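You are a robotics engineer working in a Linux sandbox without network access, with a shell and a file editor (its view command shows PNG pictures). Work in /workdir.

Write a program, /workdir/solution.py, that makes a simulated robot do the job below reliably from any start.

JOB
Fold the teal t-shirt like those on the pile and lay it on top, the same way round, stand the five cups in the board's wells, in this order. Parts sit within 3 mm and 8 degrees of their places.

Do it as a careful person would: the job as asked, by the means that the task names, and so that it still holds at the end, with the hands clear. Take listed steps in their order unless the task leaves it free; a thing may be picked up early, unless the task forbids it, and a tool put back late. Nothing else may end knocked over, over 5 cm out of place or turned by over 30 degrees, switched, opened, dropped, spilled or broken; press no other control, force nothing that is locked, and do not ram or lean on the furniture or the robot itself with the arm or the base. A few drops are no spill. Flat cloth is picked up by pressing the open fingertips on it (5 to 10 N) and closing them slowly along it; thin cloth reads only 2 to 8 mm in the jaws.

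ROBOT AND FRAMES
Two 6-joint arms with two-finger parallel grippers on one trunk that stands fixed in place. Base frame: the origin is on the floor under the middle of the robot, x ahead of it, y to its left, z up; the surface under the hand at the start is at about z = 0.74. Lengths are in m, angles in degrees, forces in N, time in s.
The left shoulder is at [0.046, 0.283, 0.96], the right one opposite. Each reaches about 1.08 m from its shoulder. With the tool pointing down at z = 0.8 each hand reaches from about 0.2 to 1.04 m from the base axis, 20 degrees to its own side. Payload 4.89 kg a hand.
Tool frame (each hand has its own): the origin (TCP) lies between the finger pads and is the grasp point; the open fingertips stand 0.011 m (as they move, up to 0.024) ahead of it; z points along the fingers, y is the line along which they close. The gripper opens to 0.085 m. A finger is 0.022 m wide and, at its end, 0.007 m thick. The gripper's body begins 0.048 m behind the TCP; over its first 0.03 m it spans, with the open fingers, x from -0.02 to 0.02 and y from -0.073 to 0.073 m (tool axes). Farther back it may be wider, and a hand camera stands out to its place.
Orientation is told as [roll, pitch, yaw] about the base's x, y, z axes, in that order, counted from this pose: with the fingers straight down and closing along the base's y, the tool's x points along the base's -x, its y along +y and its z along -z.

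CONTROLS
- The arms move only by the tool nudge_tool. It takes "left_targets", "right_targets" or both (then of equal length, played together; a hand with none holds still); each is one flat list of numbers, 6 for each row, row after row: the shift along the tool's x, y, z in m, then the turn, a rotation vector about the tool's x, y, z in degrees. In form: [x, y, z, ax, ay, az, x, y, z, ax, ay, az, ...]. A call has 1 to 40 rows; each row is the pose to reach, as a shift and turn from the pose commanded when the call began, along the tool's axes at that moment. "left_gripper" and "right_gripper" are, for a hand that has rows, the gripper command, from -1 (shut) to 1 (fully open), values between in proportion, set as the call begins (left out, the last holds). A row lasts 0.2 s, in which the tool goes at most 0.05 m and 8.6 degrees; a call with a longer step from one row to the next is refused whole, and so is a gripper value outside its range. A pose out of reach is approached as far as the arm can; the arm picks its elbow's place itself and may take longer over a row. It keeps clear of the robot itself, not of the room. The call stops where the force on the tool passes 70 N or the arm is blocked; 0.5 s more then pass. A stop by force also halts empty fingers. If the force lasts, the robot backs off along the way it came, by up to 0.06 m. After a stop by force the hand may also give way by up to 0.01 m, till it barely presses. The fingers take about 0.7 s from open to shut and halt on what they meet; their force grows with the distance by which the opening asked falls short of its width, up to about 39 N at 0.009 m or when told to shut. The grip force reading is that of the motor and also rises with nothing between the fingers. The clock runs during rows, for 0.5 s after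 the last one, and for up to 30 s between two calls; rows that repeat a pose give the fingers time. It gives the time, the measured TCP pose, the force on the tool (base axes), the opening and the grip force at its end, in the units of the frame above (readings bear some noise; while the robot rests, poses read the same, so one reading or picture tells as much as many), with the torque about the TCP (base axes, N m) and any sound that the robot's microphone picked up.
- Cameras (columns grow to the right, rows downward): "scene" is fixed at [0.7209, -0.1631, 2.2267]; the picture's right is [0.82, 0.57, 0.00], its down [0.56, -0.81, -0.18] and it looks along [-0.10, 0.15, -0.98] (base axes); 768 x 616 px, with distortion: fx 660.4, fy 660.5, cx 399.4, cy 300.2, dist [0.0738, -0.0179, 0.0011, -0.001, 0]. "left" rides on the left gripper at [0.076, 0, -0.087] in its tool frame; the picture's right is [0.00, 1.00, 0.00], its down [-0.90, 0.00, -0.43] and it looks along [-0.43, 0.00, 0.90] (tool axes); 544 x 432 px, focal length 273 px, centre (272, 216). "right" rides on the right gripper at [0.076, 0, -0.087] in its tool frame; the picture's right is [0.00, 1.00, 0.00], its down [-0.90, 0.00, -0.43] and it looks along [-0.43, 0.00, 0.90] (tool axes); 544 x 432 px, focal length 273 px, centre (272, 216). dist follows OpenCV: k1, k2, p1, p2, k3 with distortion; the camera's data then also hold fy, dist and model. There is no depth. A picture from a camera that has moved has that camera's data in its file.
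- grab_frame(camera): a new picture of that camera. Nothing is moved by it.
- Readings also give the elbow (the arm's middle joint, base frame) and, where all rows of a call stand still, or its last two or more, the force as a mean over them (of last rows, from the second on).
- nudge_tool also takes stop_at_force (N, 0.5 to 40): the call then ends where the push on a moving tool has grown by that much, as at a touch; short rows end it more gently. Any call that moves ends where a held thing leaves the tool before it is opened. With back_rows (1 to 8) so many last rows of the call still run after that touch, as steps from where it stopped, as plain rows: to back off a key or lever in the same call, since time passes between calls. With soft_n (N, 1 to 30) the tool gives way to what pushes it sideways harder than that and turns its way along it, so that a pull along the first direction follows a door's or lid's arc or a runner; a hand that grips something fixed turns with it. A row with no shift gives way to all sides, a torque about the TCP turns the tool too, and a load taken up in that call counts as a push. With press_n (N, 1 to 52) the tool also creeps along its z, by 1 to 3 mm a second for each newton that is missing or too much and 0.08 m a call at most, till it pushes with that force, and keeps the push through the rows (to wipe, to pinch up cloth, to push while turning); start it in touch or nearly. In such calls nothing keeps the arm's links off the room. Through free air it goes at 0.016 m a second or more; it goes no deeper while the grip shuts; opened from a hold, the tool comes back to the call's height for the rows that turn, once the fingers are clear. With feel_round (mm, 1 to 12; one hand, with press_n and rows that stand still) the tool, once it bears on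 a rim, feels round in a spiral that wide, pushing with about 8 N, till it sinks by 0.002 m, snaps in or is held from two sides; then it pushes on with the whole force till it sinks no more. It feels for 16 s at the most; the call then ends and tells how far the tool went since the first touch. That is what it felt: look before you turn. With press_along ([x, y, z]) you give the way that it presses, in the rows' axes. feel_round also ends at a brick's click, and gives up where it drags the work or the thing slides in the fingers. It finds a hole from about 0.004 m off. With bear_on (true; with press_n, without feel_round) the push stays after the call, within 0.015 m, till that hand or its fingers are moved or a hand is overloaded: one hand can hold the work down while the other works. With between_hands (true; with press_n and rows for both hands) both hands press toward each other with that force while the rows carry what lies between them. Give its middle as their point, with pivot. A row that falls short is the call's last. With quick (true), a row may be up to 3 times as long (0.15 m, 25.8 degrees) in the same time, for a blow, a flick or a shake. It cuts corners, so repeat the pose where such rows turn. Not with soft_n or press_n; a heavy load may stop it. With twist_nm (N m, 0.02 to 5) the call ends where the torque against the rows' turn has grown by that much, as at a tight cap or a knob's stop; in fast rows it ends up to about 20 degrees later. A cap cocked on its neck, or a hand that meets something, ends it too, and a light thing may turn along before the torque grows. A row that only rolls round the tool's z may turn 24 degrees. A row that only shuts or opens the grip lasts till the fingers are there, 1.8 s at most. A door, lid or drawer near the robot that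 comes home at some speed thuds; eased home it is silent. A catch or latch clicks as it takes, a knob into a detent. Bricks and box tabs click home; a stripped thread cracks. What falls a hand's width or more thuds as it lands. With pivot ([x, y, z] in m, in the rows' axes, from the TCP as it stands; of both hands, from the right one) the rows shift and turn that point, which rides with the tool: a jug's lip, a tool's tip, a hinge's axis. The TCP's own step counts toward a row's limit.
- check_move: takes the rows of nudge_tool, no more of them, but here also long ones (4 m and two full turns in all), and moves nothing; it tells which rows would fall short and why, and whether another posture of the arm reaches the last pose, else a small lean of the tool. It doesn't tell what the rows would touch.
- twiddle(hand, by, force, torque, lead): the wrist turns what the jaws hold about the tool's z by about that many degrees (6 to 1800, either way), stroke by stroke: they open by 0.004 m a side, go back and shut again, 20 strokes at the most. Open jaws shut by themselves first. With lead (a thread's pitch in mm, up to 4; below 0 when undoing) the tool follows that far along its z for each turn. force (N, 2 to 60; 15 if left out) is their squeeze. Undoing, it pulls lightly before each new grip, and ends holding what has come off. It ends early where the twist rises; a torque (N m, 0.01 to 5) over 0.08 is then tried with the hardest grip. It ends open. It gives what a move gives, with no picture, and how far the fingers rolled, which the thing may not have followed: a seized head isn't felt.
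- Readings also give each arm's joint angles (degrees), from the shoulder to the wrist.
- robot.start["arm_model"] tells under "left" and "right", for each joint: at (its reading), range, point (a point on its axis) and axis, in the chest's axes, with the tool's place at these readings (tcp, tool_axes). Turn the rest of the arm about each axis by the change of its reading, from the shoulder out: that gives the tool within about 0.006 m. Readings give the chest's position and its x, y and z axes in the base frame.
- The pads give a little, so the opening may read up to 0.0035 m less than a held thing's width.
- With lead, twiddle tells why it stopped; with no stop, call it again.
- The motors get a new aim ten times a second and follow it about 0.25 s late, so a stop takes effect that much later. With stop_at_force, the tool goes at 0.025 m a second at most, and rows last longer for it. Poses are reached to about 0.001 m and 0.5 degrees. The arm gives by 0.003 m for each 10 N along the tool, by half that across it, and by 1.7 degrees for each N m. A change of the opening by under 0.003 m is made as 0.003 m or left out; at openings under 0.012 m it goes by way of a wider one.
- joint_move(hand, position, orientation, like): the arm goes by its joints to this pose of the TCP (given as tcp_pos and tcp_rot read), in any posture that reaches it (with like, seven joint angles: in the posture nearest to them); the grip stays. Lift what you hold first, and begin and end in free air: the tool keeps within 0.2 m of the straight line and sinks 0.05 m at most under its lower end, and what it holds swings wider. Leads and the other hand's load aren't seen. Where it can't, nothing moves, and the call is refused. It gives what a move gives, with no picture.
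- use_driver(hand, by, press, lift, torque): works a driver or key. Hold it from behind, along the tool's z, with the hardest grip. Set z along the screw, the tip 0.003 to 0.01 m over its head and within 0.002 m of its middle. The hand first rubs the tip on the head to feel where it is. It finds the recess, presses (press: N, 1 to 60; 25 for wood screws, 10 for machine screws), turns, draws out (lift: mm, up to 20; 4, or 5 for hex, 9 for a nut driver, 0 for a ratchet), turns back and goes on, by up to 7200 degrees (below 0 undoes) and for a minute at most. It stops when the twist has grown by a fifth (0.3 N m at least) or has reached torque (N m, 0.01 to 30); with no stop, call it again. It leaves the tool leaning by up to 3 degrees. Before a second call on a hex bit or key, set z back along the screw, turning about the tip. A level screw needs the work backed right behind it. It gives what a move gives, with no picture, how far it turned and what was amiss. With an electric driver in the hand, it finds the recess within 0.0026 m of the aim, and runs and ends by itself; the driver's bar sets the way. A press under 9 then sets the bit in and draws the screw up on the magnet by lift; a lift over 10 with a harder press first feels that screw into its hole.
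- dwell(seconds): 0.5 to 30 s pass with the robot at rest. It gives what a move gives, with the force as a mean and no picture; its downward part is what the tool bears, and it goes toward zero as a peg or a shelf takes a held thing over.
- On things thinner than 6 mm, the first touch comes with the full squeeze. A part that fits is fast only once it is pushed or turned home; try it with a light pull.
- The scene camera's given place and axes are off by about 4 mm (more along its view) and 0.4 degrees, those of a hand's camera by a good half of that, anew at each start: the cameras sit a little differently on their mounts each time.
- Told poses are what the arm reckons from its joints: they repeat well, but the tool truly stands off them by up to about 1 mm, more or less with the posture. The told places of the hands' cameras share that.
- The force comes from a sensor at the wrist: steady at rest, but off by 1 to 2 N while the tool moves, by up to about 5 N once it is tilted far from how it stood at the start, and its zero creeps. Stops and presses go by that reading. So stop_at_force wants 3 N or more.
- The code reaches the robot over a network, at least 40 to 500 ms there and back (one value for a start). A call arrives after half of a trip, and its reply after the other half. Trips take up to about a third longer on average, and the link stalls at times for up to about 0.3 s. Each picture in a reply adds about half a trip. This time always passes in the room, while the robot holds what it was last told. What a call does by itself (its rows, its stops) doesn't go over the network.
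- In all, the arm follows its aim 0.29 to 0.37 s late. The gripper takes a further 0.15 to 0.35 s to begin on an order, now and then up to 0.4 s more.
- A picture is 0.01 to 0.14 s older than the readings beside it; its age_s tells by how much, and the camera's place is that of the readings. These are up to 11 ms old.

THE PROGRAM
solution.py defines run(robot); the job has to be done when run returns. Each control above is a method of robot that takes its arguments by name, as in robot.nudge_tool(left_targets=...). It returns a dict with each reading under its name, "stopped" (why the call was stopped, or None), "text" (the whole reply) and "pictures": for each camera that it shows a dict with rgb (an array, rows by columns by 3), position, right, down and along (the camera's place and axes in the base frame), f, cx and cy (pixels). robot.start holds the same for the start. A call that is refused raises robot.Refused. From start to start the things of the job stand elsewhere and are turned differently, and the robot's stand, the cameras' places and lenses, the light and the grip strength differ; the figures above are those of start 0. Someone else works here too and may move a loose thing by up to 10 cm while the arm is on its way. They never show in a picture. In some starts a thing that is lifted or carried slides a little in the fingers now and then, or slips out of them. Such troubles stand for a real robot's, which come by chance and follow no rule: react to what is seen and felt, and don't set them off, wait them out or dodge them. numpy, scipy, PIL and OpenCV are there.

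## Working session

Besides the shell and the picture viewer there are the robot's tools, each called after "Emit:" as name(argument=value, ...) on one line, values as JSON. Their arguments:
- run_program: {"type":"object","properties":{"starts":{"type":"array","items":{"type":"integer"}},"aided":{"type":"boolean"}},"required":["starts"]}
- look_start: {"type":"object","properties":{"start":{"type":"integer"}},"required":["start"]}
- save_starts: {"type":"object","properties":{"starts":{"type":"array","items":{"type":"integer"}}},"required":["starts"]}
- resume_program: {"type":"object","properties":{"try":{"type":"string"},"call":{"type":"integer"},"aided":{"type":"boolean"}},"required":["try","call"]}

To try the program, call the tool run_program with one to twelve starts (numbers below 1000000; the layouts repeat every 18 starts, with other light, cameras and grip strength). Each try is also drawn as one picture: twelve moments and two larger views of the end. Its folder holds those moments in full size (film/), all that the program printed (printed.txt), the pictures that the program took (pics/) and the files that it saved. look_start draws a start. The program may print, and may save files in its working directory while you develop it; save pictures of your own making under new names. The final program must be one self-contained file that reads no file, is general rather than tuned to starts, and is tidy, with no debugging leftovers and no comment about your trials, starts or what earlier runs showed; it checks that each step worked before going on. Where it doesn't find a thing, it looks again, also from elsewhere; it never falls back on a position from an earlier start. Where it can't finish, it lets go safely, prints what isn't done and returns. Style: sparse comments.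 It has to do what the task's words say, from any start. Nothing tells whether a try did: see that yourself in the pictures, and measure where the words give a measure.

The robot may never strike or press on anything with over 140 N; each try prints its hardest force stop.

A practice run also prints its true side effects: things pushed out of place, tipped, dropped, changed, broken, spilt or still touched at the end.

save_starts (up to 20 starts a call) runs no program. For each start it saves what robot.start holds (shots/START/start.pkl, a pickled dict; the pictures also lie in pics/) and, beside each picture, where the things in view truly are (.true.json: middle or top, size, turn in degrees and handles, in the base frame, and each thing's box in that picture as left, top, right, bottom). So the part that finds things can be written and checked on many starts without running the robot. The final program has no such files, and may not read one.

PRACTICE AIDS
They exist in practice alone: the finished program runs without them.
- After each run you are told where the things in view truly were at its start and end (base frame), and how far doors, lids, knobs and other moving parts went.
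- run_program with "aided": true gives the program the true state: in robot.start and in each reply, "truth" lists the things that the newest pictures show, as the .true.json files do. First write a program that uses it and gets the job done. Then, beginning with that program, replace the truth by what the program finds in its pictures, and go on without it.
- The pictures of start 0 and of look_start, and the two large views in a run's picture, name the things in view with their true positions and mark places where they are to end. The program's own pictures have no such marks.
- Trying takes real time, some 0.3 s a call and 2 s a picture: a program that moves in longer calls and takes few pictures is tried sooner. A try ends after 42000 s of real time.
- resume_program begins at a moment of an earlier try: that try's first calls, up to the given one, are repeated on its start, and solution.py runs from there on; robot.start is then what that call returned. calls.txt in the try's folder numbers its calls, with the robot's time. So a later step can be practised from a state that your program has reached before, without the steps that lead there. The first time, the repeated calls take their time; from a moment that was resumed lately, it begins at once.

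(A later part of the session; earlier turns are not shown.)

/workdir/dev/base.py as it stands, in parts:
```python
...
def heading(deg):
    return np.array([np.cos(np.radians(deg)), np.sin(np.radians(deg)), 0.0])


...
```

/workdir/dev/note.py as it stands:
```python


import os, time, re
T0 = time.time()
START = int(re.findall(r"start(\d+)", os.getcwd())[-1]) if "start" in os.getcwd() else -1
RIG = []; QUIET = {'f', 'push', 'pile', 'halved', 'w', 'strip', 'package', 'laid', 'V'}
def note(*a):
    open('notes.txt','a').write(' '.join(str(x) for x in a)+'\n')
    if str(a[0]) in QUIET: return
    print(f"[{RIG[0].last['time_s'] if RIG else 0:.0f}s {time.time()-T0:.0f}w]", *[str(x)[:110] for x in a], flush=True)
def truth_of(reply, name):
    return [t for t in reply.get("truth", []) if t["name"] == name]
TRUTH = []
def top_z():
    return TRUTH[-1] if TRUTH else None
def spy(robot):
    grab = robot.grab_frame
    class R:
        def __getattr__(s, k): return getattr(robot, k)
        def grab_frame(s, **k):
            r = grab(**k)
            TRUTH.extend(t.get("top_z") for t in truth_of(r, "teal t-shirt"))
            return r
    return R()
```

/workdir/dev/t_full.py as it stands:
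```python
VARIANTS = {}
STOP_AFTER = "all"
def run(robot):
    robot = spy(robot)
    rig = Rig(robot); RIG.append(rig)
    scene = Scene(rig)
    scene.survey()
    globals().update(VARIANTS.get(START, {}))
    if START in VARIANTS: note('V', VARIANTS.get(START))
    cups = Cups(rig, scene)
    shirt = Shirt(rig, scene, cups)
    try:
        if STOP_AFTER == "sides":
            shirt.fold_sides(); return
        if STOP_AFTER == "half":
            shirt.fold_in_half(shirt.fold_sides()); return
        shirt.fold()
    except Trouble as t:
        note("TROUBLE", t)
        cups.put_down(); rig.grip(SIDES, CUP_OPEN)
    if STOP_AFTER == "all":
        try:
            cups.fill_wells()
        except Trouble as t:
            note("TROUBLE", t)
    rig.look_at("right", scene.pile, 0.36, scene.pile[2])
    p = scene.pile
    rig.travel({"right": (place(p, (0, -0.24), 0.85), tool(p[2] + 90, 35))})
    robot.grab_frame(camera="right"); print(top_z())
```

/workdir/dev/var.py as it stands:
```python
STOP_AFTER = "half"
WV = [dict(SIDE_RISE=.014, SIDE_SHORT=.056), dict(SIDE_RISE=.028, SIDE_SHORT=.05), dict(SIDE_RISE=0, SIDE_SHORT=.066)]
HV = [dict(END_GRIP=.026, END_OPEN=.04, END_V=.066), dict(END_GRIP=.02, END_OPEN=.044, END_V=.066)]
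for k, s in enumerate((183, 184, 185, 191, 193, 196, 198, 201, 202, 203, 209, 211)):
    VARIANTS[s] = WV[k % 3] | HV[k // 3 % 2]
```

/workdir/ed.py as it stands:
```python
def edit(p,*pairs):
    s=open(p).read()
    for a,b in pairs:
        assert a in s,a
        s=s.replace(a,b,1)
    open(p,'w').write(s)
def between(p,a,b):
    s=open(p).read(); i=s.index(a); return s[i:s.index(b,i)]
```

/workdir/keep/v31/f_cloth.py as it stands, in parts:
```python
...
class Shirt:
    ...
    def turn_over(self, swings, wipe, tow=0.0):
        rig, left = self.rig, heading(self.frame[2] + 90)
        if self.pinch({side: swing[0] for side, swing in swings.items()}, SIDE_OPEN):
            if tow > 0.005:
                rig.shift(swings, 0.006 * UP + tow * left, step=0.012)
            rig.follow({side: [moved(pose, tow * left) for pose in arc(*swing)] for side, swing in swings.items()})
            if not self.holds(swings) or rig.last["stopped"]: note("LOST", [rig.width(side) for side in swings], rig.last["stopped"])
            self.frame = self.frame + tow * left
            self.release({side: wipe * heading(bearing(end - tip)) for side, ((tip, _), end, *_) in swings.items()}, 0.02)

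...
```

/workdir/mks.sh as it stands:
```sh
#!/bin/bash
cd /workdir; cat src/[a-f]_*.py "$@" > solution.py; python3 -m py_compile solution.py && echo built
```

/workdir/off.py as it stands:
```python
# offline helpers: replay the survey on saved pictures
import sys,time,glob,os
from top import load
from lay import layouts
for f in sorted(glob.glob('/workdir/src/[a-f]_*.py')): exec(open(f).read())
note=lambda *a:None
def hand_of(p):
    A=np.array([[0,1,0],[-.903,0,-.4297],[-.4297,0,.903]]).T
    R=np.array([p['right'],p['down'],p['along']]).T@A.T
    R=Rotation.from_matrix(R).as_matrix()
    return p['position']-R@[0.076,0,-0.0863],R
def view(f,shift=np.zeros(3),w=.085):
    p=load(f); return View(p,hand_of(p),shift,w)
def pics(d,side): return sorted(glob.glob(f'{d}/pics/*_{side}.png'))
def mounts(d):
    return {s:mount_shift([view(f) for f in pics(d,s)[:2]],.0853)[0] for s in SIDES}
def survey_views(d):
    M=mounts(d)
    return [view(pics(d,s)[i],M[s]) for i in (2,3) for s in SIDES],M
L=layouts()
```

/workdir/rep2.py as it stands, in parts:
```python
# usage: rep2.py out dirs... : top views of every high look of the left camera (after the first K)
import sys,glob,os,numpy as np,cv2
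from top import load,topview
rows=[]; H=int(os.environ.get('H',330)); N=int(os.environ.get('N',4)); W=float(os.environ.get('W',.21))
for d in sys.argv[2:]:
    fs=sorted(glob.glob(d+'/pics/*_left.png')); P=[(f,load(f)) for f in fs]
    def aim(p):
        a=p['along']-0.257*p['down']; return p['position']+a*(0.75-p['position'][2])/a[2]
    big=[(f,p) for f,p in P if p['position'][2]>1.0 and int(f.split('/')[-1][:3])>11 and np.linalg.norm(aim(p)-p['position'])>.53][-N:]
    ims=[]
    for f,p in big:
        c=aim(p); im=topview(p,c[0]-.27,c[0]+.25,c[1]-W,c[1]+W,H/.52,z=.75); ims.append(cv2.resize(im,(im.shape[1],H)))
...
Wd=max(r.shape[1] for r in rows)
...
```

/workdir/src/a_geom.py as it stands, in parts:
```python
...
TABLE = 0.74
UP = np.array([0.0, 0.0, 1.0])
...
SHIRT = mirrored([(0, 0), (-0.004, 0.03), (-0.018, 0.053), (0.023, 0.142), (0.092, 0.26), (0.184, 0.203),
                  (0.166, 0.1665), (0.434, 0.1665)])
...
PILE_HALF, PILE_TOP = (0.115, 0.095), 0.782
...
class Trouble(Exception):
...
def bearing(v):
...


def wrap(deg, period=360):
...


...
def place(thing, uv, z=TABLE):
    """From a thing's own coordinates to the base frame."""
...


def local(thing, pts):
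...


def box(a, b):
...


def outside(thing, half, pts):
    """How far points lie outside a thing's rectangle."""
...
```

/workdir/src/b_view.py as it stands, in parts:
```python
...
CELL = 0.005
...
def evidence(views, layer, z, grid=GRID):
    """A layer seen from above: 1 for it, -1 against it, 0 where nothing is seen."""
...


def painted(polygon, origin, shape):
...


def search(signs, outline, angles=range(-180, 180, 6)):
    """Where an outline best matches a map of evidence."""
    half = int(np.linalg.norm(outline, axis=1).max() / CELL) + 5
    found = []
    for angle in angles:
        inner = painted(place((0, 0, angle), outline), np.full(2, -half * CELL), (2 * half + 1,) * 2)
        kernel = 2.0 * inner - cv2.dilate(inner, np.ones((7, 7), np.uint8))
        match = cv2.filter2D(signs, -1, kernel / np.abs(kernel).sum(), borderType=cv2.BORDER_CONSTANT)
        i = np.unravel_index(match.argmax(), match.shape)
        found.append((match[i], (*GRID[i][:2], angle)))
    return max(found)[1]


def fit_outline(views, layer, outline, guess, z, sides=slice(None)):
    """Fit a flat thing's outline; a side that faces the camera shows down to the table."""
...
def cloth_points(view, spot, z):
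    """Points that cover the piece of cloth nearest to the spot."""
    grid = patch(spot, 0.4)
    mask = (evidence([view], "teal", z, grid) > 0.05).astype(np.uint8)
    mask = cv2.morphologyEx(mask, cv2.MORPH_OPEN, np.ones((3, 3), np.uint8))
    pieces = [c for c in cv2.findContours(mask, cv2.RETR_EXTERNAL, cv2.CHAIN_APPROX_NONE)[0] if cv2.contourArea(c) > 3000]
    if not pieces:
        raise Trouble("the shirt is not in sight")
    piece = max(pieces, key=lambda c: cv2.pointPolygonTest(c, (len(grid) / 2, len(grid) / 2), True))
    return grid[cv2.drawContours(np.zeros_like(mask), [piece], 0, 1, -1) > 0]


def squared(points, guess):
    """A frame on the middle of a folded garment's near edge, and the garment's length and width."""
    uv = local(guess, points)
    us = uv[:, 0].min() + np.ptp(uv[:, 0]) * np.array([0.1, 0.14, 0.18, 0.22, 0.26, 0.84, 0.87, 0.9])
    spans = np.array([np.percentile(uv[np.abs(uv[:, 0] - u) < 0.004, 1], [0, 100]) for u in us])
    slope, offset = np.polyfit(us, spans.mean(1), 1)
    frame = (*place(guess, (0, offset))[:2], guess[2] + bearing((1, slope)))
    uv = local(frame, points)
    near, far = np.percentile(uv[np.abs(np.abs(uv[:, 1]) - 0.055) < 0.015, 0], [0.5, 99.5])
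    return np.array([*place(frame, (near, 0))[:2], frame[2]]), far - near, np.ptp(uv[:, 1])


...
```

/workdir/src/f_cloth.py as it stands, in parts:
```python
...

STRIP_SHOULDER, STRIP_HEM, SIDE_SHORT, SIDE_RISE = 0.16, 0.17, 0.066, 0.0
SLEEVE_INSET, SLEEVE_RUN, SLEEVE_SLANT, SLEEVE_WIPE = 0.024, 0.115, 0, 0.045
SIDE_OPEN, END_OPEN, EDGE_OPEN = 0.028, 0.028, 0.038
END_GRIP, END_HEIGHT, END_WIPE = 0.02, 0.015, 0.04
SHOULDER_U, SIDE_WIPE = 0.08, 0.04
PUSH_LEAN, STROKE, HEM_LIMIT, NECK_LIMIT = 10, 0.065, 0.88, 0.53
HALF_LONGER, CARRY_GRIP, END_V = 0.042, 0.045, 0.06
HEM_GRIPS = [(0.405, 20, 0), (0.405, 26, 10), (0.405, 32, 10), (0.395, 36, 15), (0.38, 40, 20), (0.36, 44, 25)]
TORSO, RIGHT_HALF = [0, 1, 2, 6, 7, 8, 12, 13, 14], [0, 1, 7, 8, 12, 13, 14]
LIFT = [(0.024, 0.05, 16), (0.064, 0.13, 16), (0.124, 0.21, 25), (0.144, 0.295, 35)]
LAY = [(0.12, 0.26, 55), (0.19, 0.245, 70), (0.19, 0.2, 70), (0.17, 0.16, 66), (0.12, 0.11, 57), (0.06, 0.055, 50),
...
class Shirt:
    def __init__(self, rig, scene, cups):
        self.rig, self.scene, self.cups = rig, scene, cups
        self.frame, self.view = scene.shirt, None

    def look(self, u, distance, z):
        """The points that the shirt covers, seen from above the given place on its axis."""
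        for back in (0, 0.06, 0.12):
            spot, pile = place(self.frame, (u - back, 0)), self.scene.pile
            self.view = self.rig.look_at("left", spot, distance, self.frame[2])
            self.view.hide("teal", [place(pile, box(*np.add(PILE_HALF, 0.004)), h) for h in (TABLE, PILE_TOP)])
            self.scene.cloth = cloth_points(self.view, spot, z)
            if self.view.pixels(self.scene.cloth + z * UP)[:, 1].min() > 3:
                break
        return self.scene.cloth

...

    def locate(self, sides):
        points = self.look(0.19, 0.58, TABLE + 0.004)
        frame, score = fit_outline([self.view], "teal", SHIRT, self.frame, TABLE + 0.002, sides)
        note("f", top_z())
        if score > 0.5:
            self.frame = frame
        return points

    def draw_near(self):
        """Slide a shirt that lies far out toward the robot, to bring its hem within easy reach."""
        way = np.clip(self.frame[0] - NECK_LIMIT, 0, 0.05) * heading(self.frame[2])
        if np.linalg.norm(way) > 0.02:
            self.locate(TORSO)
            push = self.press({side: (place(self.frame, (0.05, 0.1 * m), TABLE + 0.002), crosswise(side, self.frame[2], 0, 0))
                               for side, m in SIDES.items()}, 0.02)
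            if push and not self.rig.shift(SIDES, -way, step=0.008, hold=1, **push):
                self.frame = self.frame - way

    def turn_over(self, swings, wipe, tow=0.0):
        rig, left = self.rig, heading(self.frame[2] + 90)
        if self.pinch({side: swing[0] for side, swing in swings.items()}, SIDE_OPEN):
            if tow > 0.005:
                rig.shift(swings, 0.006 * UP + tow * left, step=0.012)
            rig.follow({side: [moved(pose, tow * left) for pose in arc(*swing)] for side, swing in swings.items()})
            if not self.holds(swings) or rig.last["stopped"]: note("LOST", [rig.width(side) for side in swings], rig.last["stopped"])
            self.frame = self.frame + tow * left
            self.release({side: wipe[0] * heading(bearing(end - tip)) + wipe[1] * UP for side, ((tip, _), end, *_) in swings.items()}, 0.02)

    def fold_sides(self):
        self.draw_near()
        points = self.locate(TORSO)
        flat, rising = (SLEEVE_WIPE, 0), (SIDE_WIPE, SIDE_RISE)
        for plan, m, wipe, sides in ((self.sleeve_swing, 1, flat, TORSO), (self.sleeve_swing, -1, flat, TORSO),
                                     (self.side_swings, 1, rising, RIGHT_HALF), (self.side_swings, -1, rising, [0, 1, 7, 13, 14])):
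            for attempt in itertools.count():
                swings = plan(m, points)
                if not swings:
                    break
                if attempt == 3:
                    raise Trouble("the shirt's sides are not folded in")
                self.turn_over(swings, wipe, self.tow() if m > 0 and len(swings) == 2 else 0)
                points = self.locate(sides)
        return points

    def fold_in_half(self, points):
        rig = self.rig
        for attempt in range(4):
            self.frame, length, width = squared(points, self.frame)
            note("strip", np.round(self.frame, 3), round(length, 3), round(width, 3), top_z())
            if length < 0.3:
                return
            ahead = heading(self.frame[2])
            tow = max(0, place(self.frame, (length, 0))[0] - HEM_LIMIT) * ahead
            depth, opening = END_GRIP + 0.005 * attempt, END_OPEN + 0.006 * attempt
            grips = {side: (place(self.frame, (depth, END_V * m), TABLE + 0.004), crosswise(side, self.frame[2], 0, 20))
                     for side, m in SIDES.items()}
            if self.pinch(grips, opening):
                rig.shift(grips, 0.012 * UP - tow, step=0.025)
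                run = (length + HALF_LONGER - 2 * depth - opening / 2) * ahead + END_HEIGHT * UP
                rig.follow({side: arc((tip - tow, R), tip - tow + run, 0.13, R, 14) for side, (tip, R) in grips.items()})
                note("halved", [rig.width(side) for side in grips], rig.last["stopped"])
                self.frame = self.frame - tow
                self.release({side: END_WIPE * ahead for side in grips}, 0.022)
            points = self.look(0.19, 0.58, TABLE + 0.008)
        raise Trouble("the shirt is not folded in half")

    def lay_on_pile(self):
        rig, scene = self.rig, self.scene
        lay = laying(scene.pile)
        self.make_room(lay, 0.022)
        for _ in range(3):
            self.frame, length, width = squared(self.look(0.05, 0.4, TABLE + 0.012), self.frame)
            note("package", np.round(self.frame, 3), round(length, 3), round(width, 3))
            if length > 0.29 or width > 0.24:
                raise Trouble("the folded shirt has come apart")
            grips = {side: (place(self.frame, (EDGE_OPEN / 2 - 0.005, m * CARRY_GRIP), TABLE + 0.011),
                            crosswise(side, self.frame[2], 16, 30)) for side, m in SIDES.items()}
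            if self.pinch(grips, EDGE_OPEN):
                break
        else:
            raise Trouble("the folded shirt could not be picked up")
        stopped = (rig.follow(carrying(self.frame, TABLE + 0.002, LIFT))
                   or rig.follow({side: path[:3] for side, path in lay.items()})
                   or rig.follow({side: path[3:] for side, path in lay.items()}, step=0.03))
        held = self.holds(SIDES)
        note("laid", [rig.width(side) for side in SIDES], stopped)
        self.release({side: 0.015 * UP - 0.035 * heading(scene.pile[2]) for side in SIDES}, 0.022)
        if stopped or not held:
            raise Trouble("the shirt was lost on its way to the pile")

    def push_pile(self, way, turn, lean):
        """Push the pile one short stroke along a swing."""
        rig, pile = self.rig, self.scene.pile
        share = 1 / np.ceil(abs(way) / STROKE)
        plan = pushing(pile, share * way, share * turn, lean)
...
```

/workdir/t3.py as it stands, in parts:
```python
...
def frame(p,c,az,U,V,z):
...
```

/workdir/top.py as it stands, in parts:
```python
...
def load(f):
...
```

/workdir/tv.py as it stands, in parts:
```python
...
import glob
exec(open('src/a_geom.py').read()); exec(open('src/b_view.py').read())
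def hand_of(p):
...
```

View /workdir/v/r32.jpg

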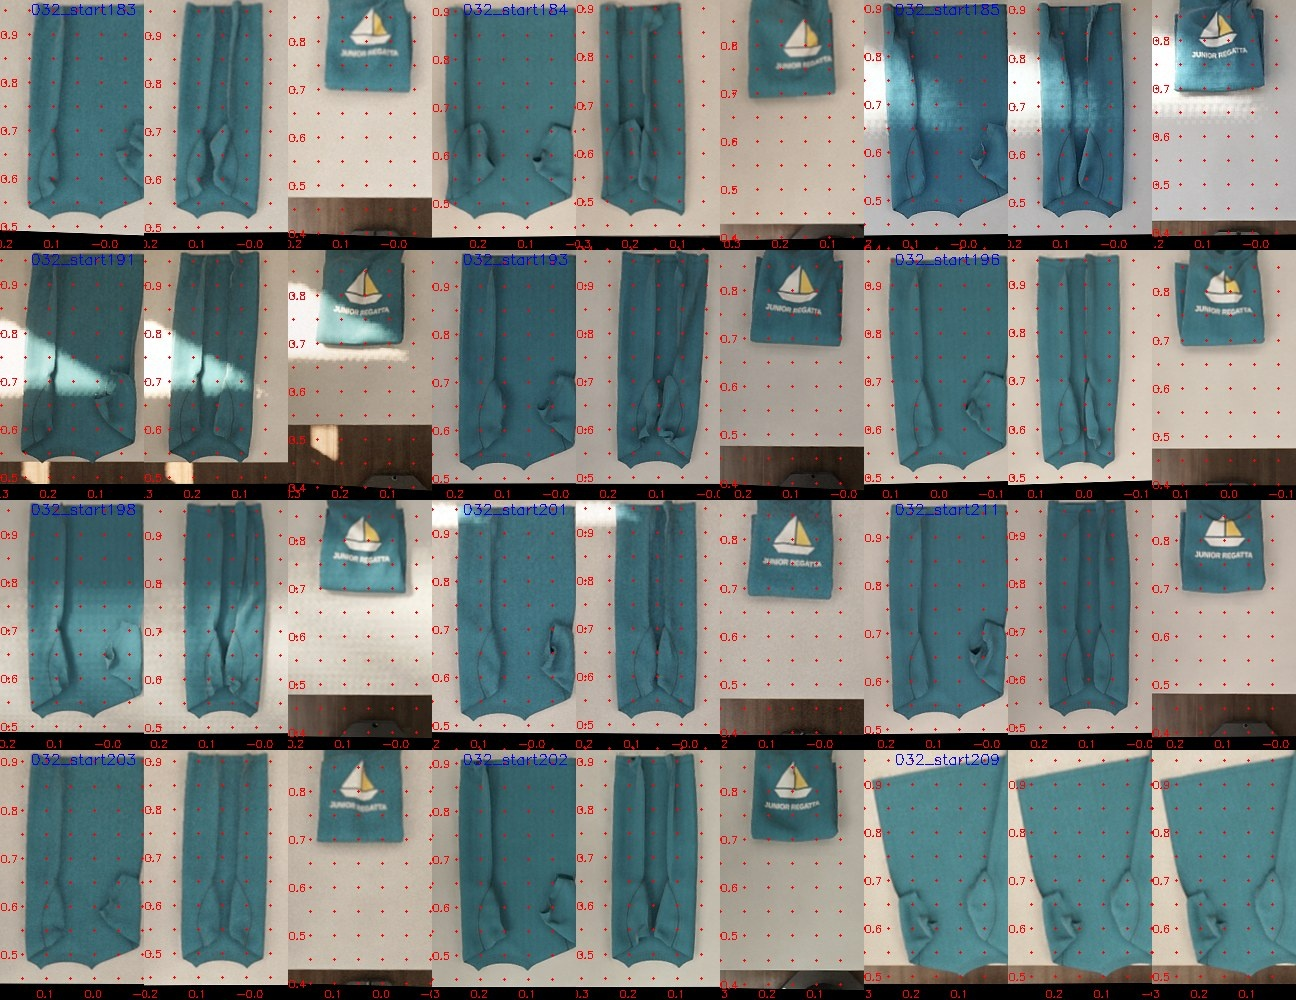

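```bash
cd /workdir && cat runs/032_start209/notes.txt | cut -c1-80; ls runs/032_start209/pics | grep png | tr '\n' ' '; H=250 N=12 W=.3 python3 rep2.py v/a.jpg runs/032_start209; H=250 N=12 W=.3 python3 rep2.py v/b.jpg runs/032_start184;  python3 -c "
import cv2,numpy as np
a=cv2.imread('v/a.jpg');b=cv2.imread('v/b.jpg');w=288*5
pad=lambda i:np.pad(i[:,:w],((0,0),(0,max(0,w-i.shape[1])),(0,0)))
cv2.imwrite('v/r32.jpg',np.vstack([pad(a),pad(a[:,w:]),pad(b)]))"
```

```text
V {'SIDE_RISE': 0.028, 'SIDE_SHORT': 0.05, 'END_GRIP': 0.02, 'END_OPEN': 0.044, 
f 0.748
f 0.759
f 0.767
change [0.49] None
f 0.767
f 0.772
f 0.767
w 1 [[0.24, 0.246], [0.292, 0.247]] 0.767
MISSED [0.0] [7.6]
f 0.767
w 1 [[0.24, 0.246], [0.292, 0.247]] 0.767
MISSED [0.0] [8.7]
f 0.767
w 1 [[0.24, 0.246], [0.292, 0.247]] 0.767
MISSED [0.0] [7.0]
f 0.767
w 1 [[0.24, 0.246], [0.292, 0.247]] 0.767
TROUBLE the shirt's sides are not folded in
000_left.png 000_right.png 000_scene.png 002_left.png 003_right.png 005_left.png 007_right.png 009_left.png 010_right.png 013_left.png 016_left.png 018_right.png 025_left.png 029_left.png 041_left.png 045_right.png 063_right.png 066_left.png 070_right.png 087_right.png 098_left.png 102_right.png 113_left.png 116_left.png 126_left.png 129_left.png 138_left.png 141_left.png 151_left.png 154_right.png 157_right.png 
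```

View /workdir/v/r32.jpg

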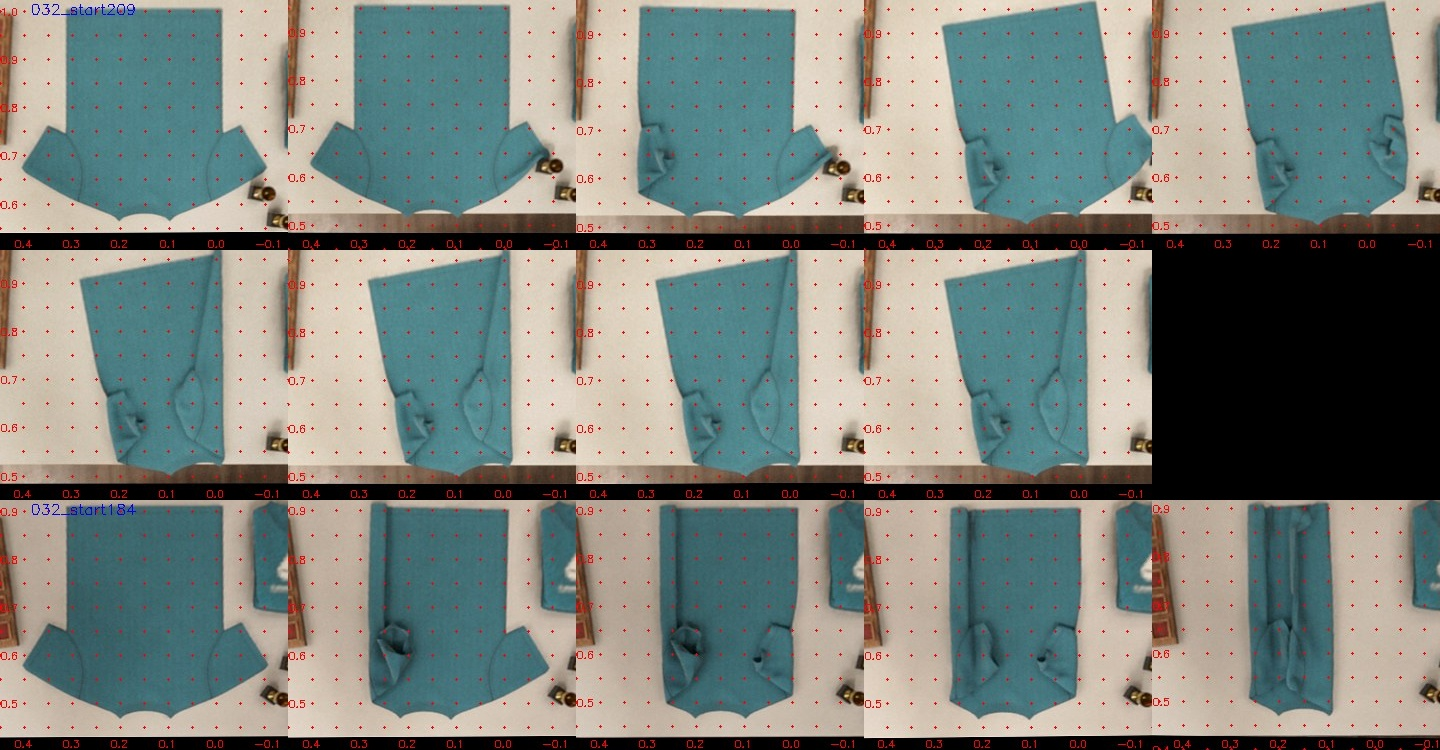

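```bash
cd /workdir && grep -l "change" runs/*/printed.txt | while read f; do echo "$f $(grep change $f | head -3 | cut -c1-50 | tr '\n' '|')"; done; cat runs/032_start211/notes.txt | head -6 | cut -c1-60; python3 - <<'E'
from ed import *
edit('src/b_view.py',
('def search(signs, outline, angles=range(-180, 180, 6)):\n    """Where an outline best matches a map of evidence."""',
 'def search(signs, outline, angles=range(-180, 180, 6), trusted=box(1, 1)):\n    """Where the trusted part of an outline best matches a map of evidence."""'),
('''        inner = painted(place((0, 0, angle), outline), np.full(2, -half * CELL), (2 * half + 1,) * 2)
        kernel = 2.0 * inner - cv2.dilate(inner, np.ones((7, 7), np.uint8))
''','''        inner, used = (painted(place((0, 0, angle), shape), np.full(2, -half * CELL), (2 * half + 1,) * 2)
                       for shape in (outline, trusted))
        kernel = (2.0 * inner - cv2.dilate(inner, np.ones((7, 7), np.uint8))) * used
'''),
('"""Points that cover the piece of cloth nearest to the spot."""','"""Points that cover the piece of cloth nearest to the spot, and its outline."""'),
("    return grid[cv2.drawContours(np.zeros_like(mask), [piece], 0, 1, -1) > 0]\n",
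 "    return grid[cv2.drawContours(np.zeros_like(mask), [piece], 0, 1, -1) > 0], grid[piece[::8, 0, 1], piece[::8, 0, 0]]\n"),
('''    uv = local(guess, points)
    us = uv''','''    turn = cv2.minAreaRect(local(guess, points).astype(np.float32))[2]
    guess = np.add(guess, (0, 0, wrap(turn, 90)))
    uv = local(guess, points)
    us = uv'''))
p='src/f_cloth.py'
edit(p,
("TORSO, RIGHT_HALF = [0, 1, 2, 6, 7, 8, 12, 13, 14], [0, 1, 7, 8, 12, 13, 14]\n",""),
("self.frame, self.view = scene.shirt, None","self.frame, self.outline, self.view, self.rim = scene.shirt, SHIRT, None, None"),
("self.scene.cloth = cloth_points(self.view, spot, z)","self.scene.cloth, self.rim = cloth_points(self.view, spot, z)"),
(between(p,"    def locate(self, sides):","    def draw_near"),
'''    def locate(self, m=0):
        """Find the shirt again by its last outline, but for the side m that may have been folded since."""
        points = self.look(0.19, 0.58, TABLE + 0.004)
        guess = search(evidence([self.view], "teal", TABLE + 0.004), self.outline, self.frame[2] + np.arange(-36, 37, 3),
                       box(1, 1) - (0, 0.94 * m))
        kept = np.flatnonzero(m * self.outline[:, 1] < 0.055)
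        self.frame, score = fit_outline([self.view], "teal", self.outline, guess, TABLE + 0.004, kept)
        note("f", np.round(self.frame, 3), round(score, 2), top_z())
        if m:
            self.outline = local(self.frame, self.rim)
        return points

'''),
("            self.locate(TORSO)\n","            self.locate()\n"),
("        points = self.locate(TORSO)\n","        points = self.locate()\n"),
(between(p,"        flat, rising = (SLEEVE","            for attempt in itertools.count():"),
'''        for (plan, wipe), m in itertools.product(((self.sleeve_swing, SLEEVE_WIPE), (self.side_swings, SIDE_WIPE)), (1, -1)):
'''),
("points = self.locate(sides)","points = self.locate(m)"),
("wipe[0] * heading(bearing(end - tip)) + wipe[1] * UP for","wipe * heading(bearing(end - tip)) for"),
("STRIP_SHOULDER, STRIP_HEM, SIDE_SHORT, SIDE_RISE = 0.16, 0.17, 0.066, 0.0","STRIP_SHOULDER, STRIP_HEM, SIDE_SHORT = 0.162, 0.176, 0.066"),
("0.024, 0.115, 0, 0.045","0.024, 0.108, 0, 0.045"),
("SIDE_OPEN, END_OPEN, EDGE_OPEN = 0.028, 0.028, 0.038","SIDE_OPEN, END_OPEN, EDGE_OPEN = 0.028, 0.044, 0.038"),
("0.042, 0.045, 0.06\n","0.042, 0.045, 0.066\n"),
("END_GRIP + 0.005 * attempt, END_OPEN + 0.006 * attempt","END_GRIP + 0.006 * attempt, END_OPEN"),
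)
E
cat > t22.py <<'E'
from off import *
np.set_printoptions(linewidth=200,suppress=True)
top_z=lambda:0
class FakeRig:
    def __init__(s,vs): s.vs=vs; s.k=-1
    def look_at(s,*a): return s.vs[s.k]
class Sc: pass
ims=[]
for d in sys.argv[1:]:
    M=mounts(d); big=[]
    for f in pics(d,'left'):
        p=load(f); a=p['along']-0.257*p['down']; c=p['position']+a*(0.75-p['position'][2])/a[2]
        if int(f.split('/')[-1][:3])>11 and np.linalg.norm(c-p['position'])>.53 and p['position'][2]>1: big.append(f)
    vs=[view(f,M['left']) for f in big]; sc=Sc(); sc.pile=np.array([2,2,0.]); 
    sc.shirt=np.array(search(evidence(vs[:1],'teal',TABLE),SHIRT,[0]))
    n=int(d[-3:]); ms={209:[0,0,1,-1,-1,-1,1],191:[0,0,1,-1,1,-1],211:[0,1,-1,-1,1,-1]}.get(n,[0,1,-1,1,-1])
    rig=FakeRig(vs); sh=Shirt(rig,sc,None); out=[]; t=time.time()
    note=lambda *a: out.append('%.3f %.3f %4.1f (%.2f)'%(*a[1],a[2]))
    for k,m in enumerate(ms):
        rig.k=k; pts=sh.locate(m)
    print(n,' | '.join(out),np.round(squared(pts,sh.frame)[0],3),round((time.time()-t)/len(ms),1))
E
python3 t22.py runs/032_start{209,191,184,183,185,196,193,198,211}
```

```text
runs/003_start1/printed.txt touch: t=4.3 p=[0.5999, 0.2105, 0.7655] rot=[0.0, |
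runs/020_start50/printed.txt [14s 15w] change [0.02 0.04]|[30s 108w] change [0.12 0.18]|[48s 194w] change [0.02 0.03]|
runs/020_start52/printed.txt [20s 20w] change [0.01 0.03]|[53s 199w] change [0.02 0.02]|[78s 362w] change [0.01 0.01]|
runs/020_start57/printed.txt [15s 16w] change [0.05 0.04]|[39s 177w] change [0.01 0.01]|[62s 299w] change [0.01 0.02]|
runs/020_start59/printed.txt [13s 15w] change [0. 0.]|[66s 188w] change [0.03 0.01]|[88s 301w] change [0.03 0.01]|
runs/021_start54/printed.txt [20s 24w] change [0.02 0.05]|[46s 242w] change [0.02 0.03]|[71s 467w] change [0. 0.]|
runs/021_start56/printed.txt [15s 21w] change [0.01 0.  ]|[30s 102w] change [0.01 0.02]|[52s 262w] change [0.04 0.03]|
runs/021_start58/printed.txt [18s 23w] change [0.02 0.02]|[74s 248w] change [0.01 0.02]|[99s 445w] change [0.   0.02]|
runs/021_start60/printed.txt [16s 21w] change [0.01 0.03]|[39s 224w] change [0.02 0.05]|[58s 355w] change [0.02 0.  ]|
runs/021_start61/printed.txt [18s 17w] change [0.02 0.02]|[40s 222w] change [0.02 0.04]|[65s 412w] change [0.02 0.  ]|
runs/021_start63/printed.txt [15s 20w] change [0.01 0.03]|[34s 152w] change [0.02 0.03]|[50s 240w] change [0.02 0.03]|
runs/021_start67/printed.txt [18s 18w] change [0.02 0.02]|[70s 213w] change [0.02 0.06]|[94s 396w] change [0.02 0.01]|
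runs/021_start68/printed.txt [16s 24w] change [0.01 0.05]|[36s 171w] change [0.01 0.06]|[61s 359w] change [0.   0.02]|
runs/024_start103/printed.txt [88s 531w] change [0. 0.] stopped in row 1 (left h|
runs/025_start37/printed.txt [87s 110w] the fingers met something on the way to|[110s 136w] the fingers met something on the way t|[134s 163w] the fingers met something on the way t|
runs/032_start209/printed.txt [84s 1086w] change [0.49] None|
V {'SIDE_RISE': 0, 'SIDE_SHORT': 0.066, 'END_GRIP': 0.02, 'E
f 0.748
f 0.764
MISSED [0.0] [8.9]
f 0.765
f 0.767Traceback (most recent call last):
  File "/workdir/t22.py", line 20, in <module>
    rig.k=k; pts=sh.locate(m)
                 ~~~~~~~~~^^^
  File "<string>", line 207, in locate
NameError: name 'top_z' is not defined
```

```bash
cd /workdir && sed -i 's/^top_z=lambda:0/import off; off.top_z=lambda:0/; s/    note=lambda/    off.note=lambda/' t22.py && python3 t22.py runs/032_start{209,191,184,183,185,196,193,198,211}
```

```text
209 0.582 0.150  0.1 (0.60) | 0.534 0.151  0.4 (0.43) | 0.541 0.166 -1.1 (0.60) | 0.531 0.065  9.3 (0.90) | 0.530 0.059  9.9 (0.92) | 0.529 0.050 11.2 (0.85) | 0.530 0.049 11.2 (0.94) [0.524 0.092 6.136] 0.2
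191 0.586 0.153 -0.2 (0.39) | 0.541 0.157 -0.3 (0.36) | 0.541 0.170 -0.9 (0.57) | 0.541 0.160  0.6 (0.74) | 0.543 0.168  0.2 (0.88) | 0.544 0.160  0.4 (0.75) [ 0.537  0.166 -3.216] 0.2
184 0.483 0.148  0.2 (0.55) | 0.484 0.166 -1.3 (0.67) | 0.482 0.154  0.2 (0.95) | 0.482 0.160  0.4 (0.91) | 0.484 0.155  0.9 (0.89) [0.483 0.174 1.156] 0.2
183 0.536 0.050 -0.0 (0.67) | 0.537 0.064 -1.2 (0.67) | 0.536 0.052  0.4 (0.94) | 0.536 0.058  1.0 (0.91) | 0.538 0.052  0.5 (0.90) [ 0.534  0.063 -2.099] 0.2
185 0.482 0.049  0.1 (0.71) | 0.483 0.063 -1.1 (0.70) | 0.481 0.050  0.5 (0.89) | 0.482 0.057  1.4 (0.86) | 0.486 0.055 -0.0 (0.83) [0.477 0.055 1.041] 0.2
196 0.533 -0.000  0.2 (0.72) | 0.534 0.014 -1.1 (0.69) | 0.531 -0.010  1.6 (0.95) | 0.532 0.006  2.8 (0.89) | 0.534 0.008  1.5 (0.89) [ 0.528  0.016 -0.138] 0.2
193 0.535 0.102 -0.3 (0.77) | 0.535 0.116 -1.4 (0.72) | 0.534 0.103  0.1 (0.95) | 0.536 0.113  0.3 (0.94) | 0.538 0.105 -0.1 (0.94) [ 0.529  0.106 -2.837] 0.2
198 0.534 0.049 -0.1 (0.67) | 0.536 0.066 -1.4 (0.68) | 0.535 0.056 -0.2 (0.89) | 0.535 0.075  1.3 (0.87) | 0.536 0.067  1.1 (0.91) [ 0.528  0.07  -0.668] 0.2
211 0.535 0.102 -0.1 (0.78) | 0.536 0.119 -1.6 (0.72) | 0.534 0.107 -0.1 (0.95) | 0.533 0.102  0.3 (0.95) | 0.534 0.107  1.7 (0.90) | 0.537 0.102  1.1 (0.88) [0.529 0.1   0.428] 0.2
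```

```bash
cd /workdir && python3 - <<'E'
from ed import *
p='src/f_cloth.py'
edit(p,
('''            raise Trouble("the shirt was lost on its way to the pile")
''','''            raise Trouble("the shirt was lost on its way to the pile")
        view = rig.look_at("right", scene.pile, 0.4, scene.pile[2])
        note("overhang", round(outside(scene.pile, PILE_HALF, cloth_points(view, scene.pile, PILE_TOP)[1]).max(), 3))
        if outside(scene.pile, PILE_HALF, cloth_points(view, scene.pile, PILE_TOP)[1]).max() > 0.05:
            raise Trouble("the shirt hangs over the pile's edge")
'''))
edit('dev/note.py',("'laid', 'V'}","'laid', 'V', 'overhang'}"))
E
echo 'STOP_AFTER = "all"' > dev/var.py; ./mks.sh dev/note.py dev/t_full.py dev/var.py
```

```text
built
```

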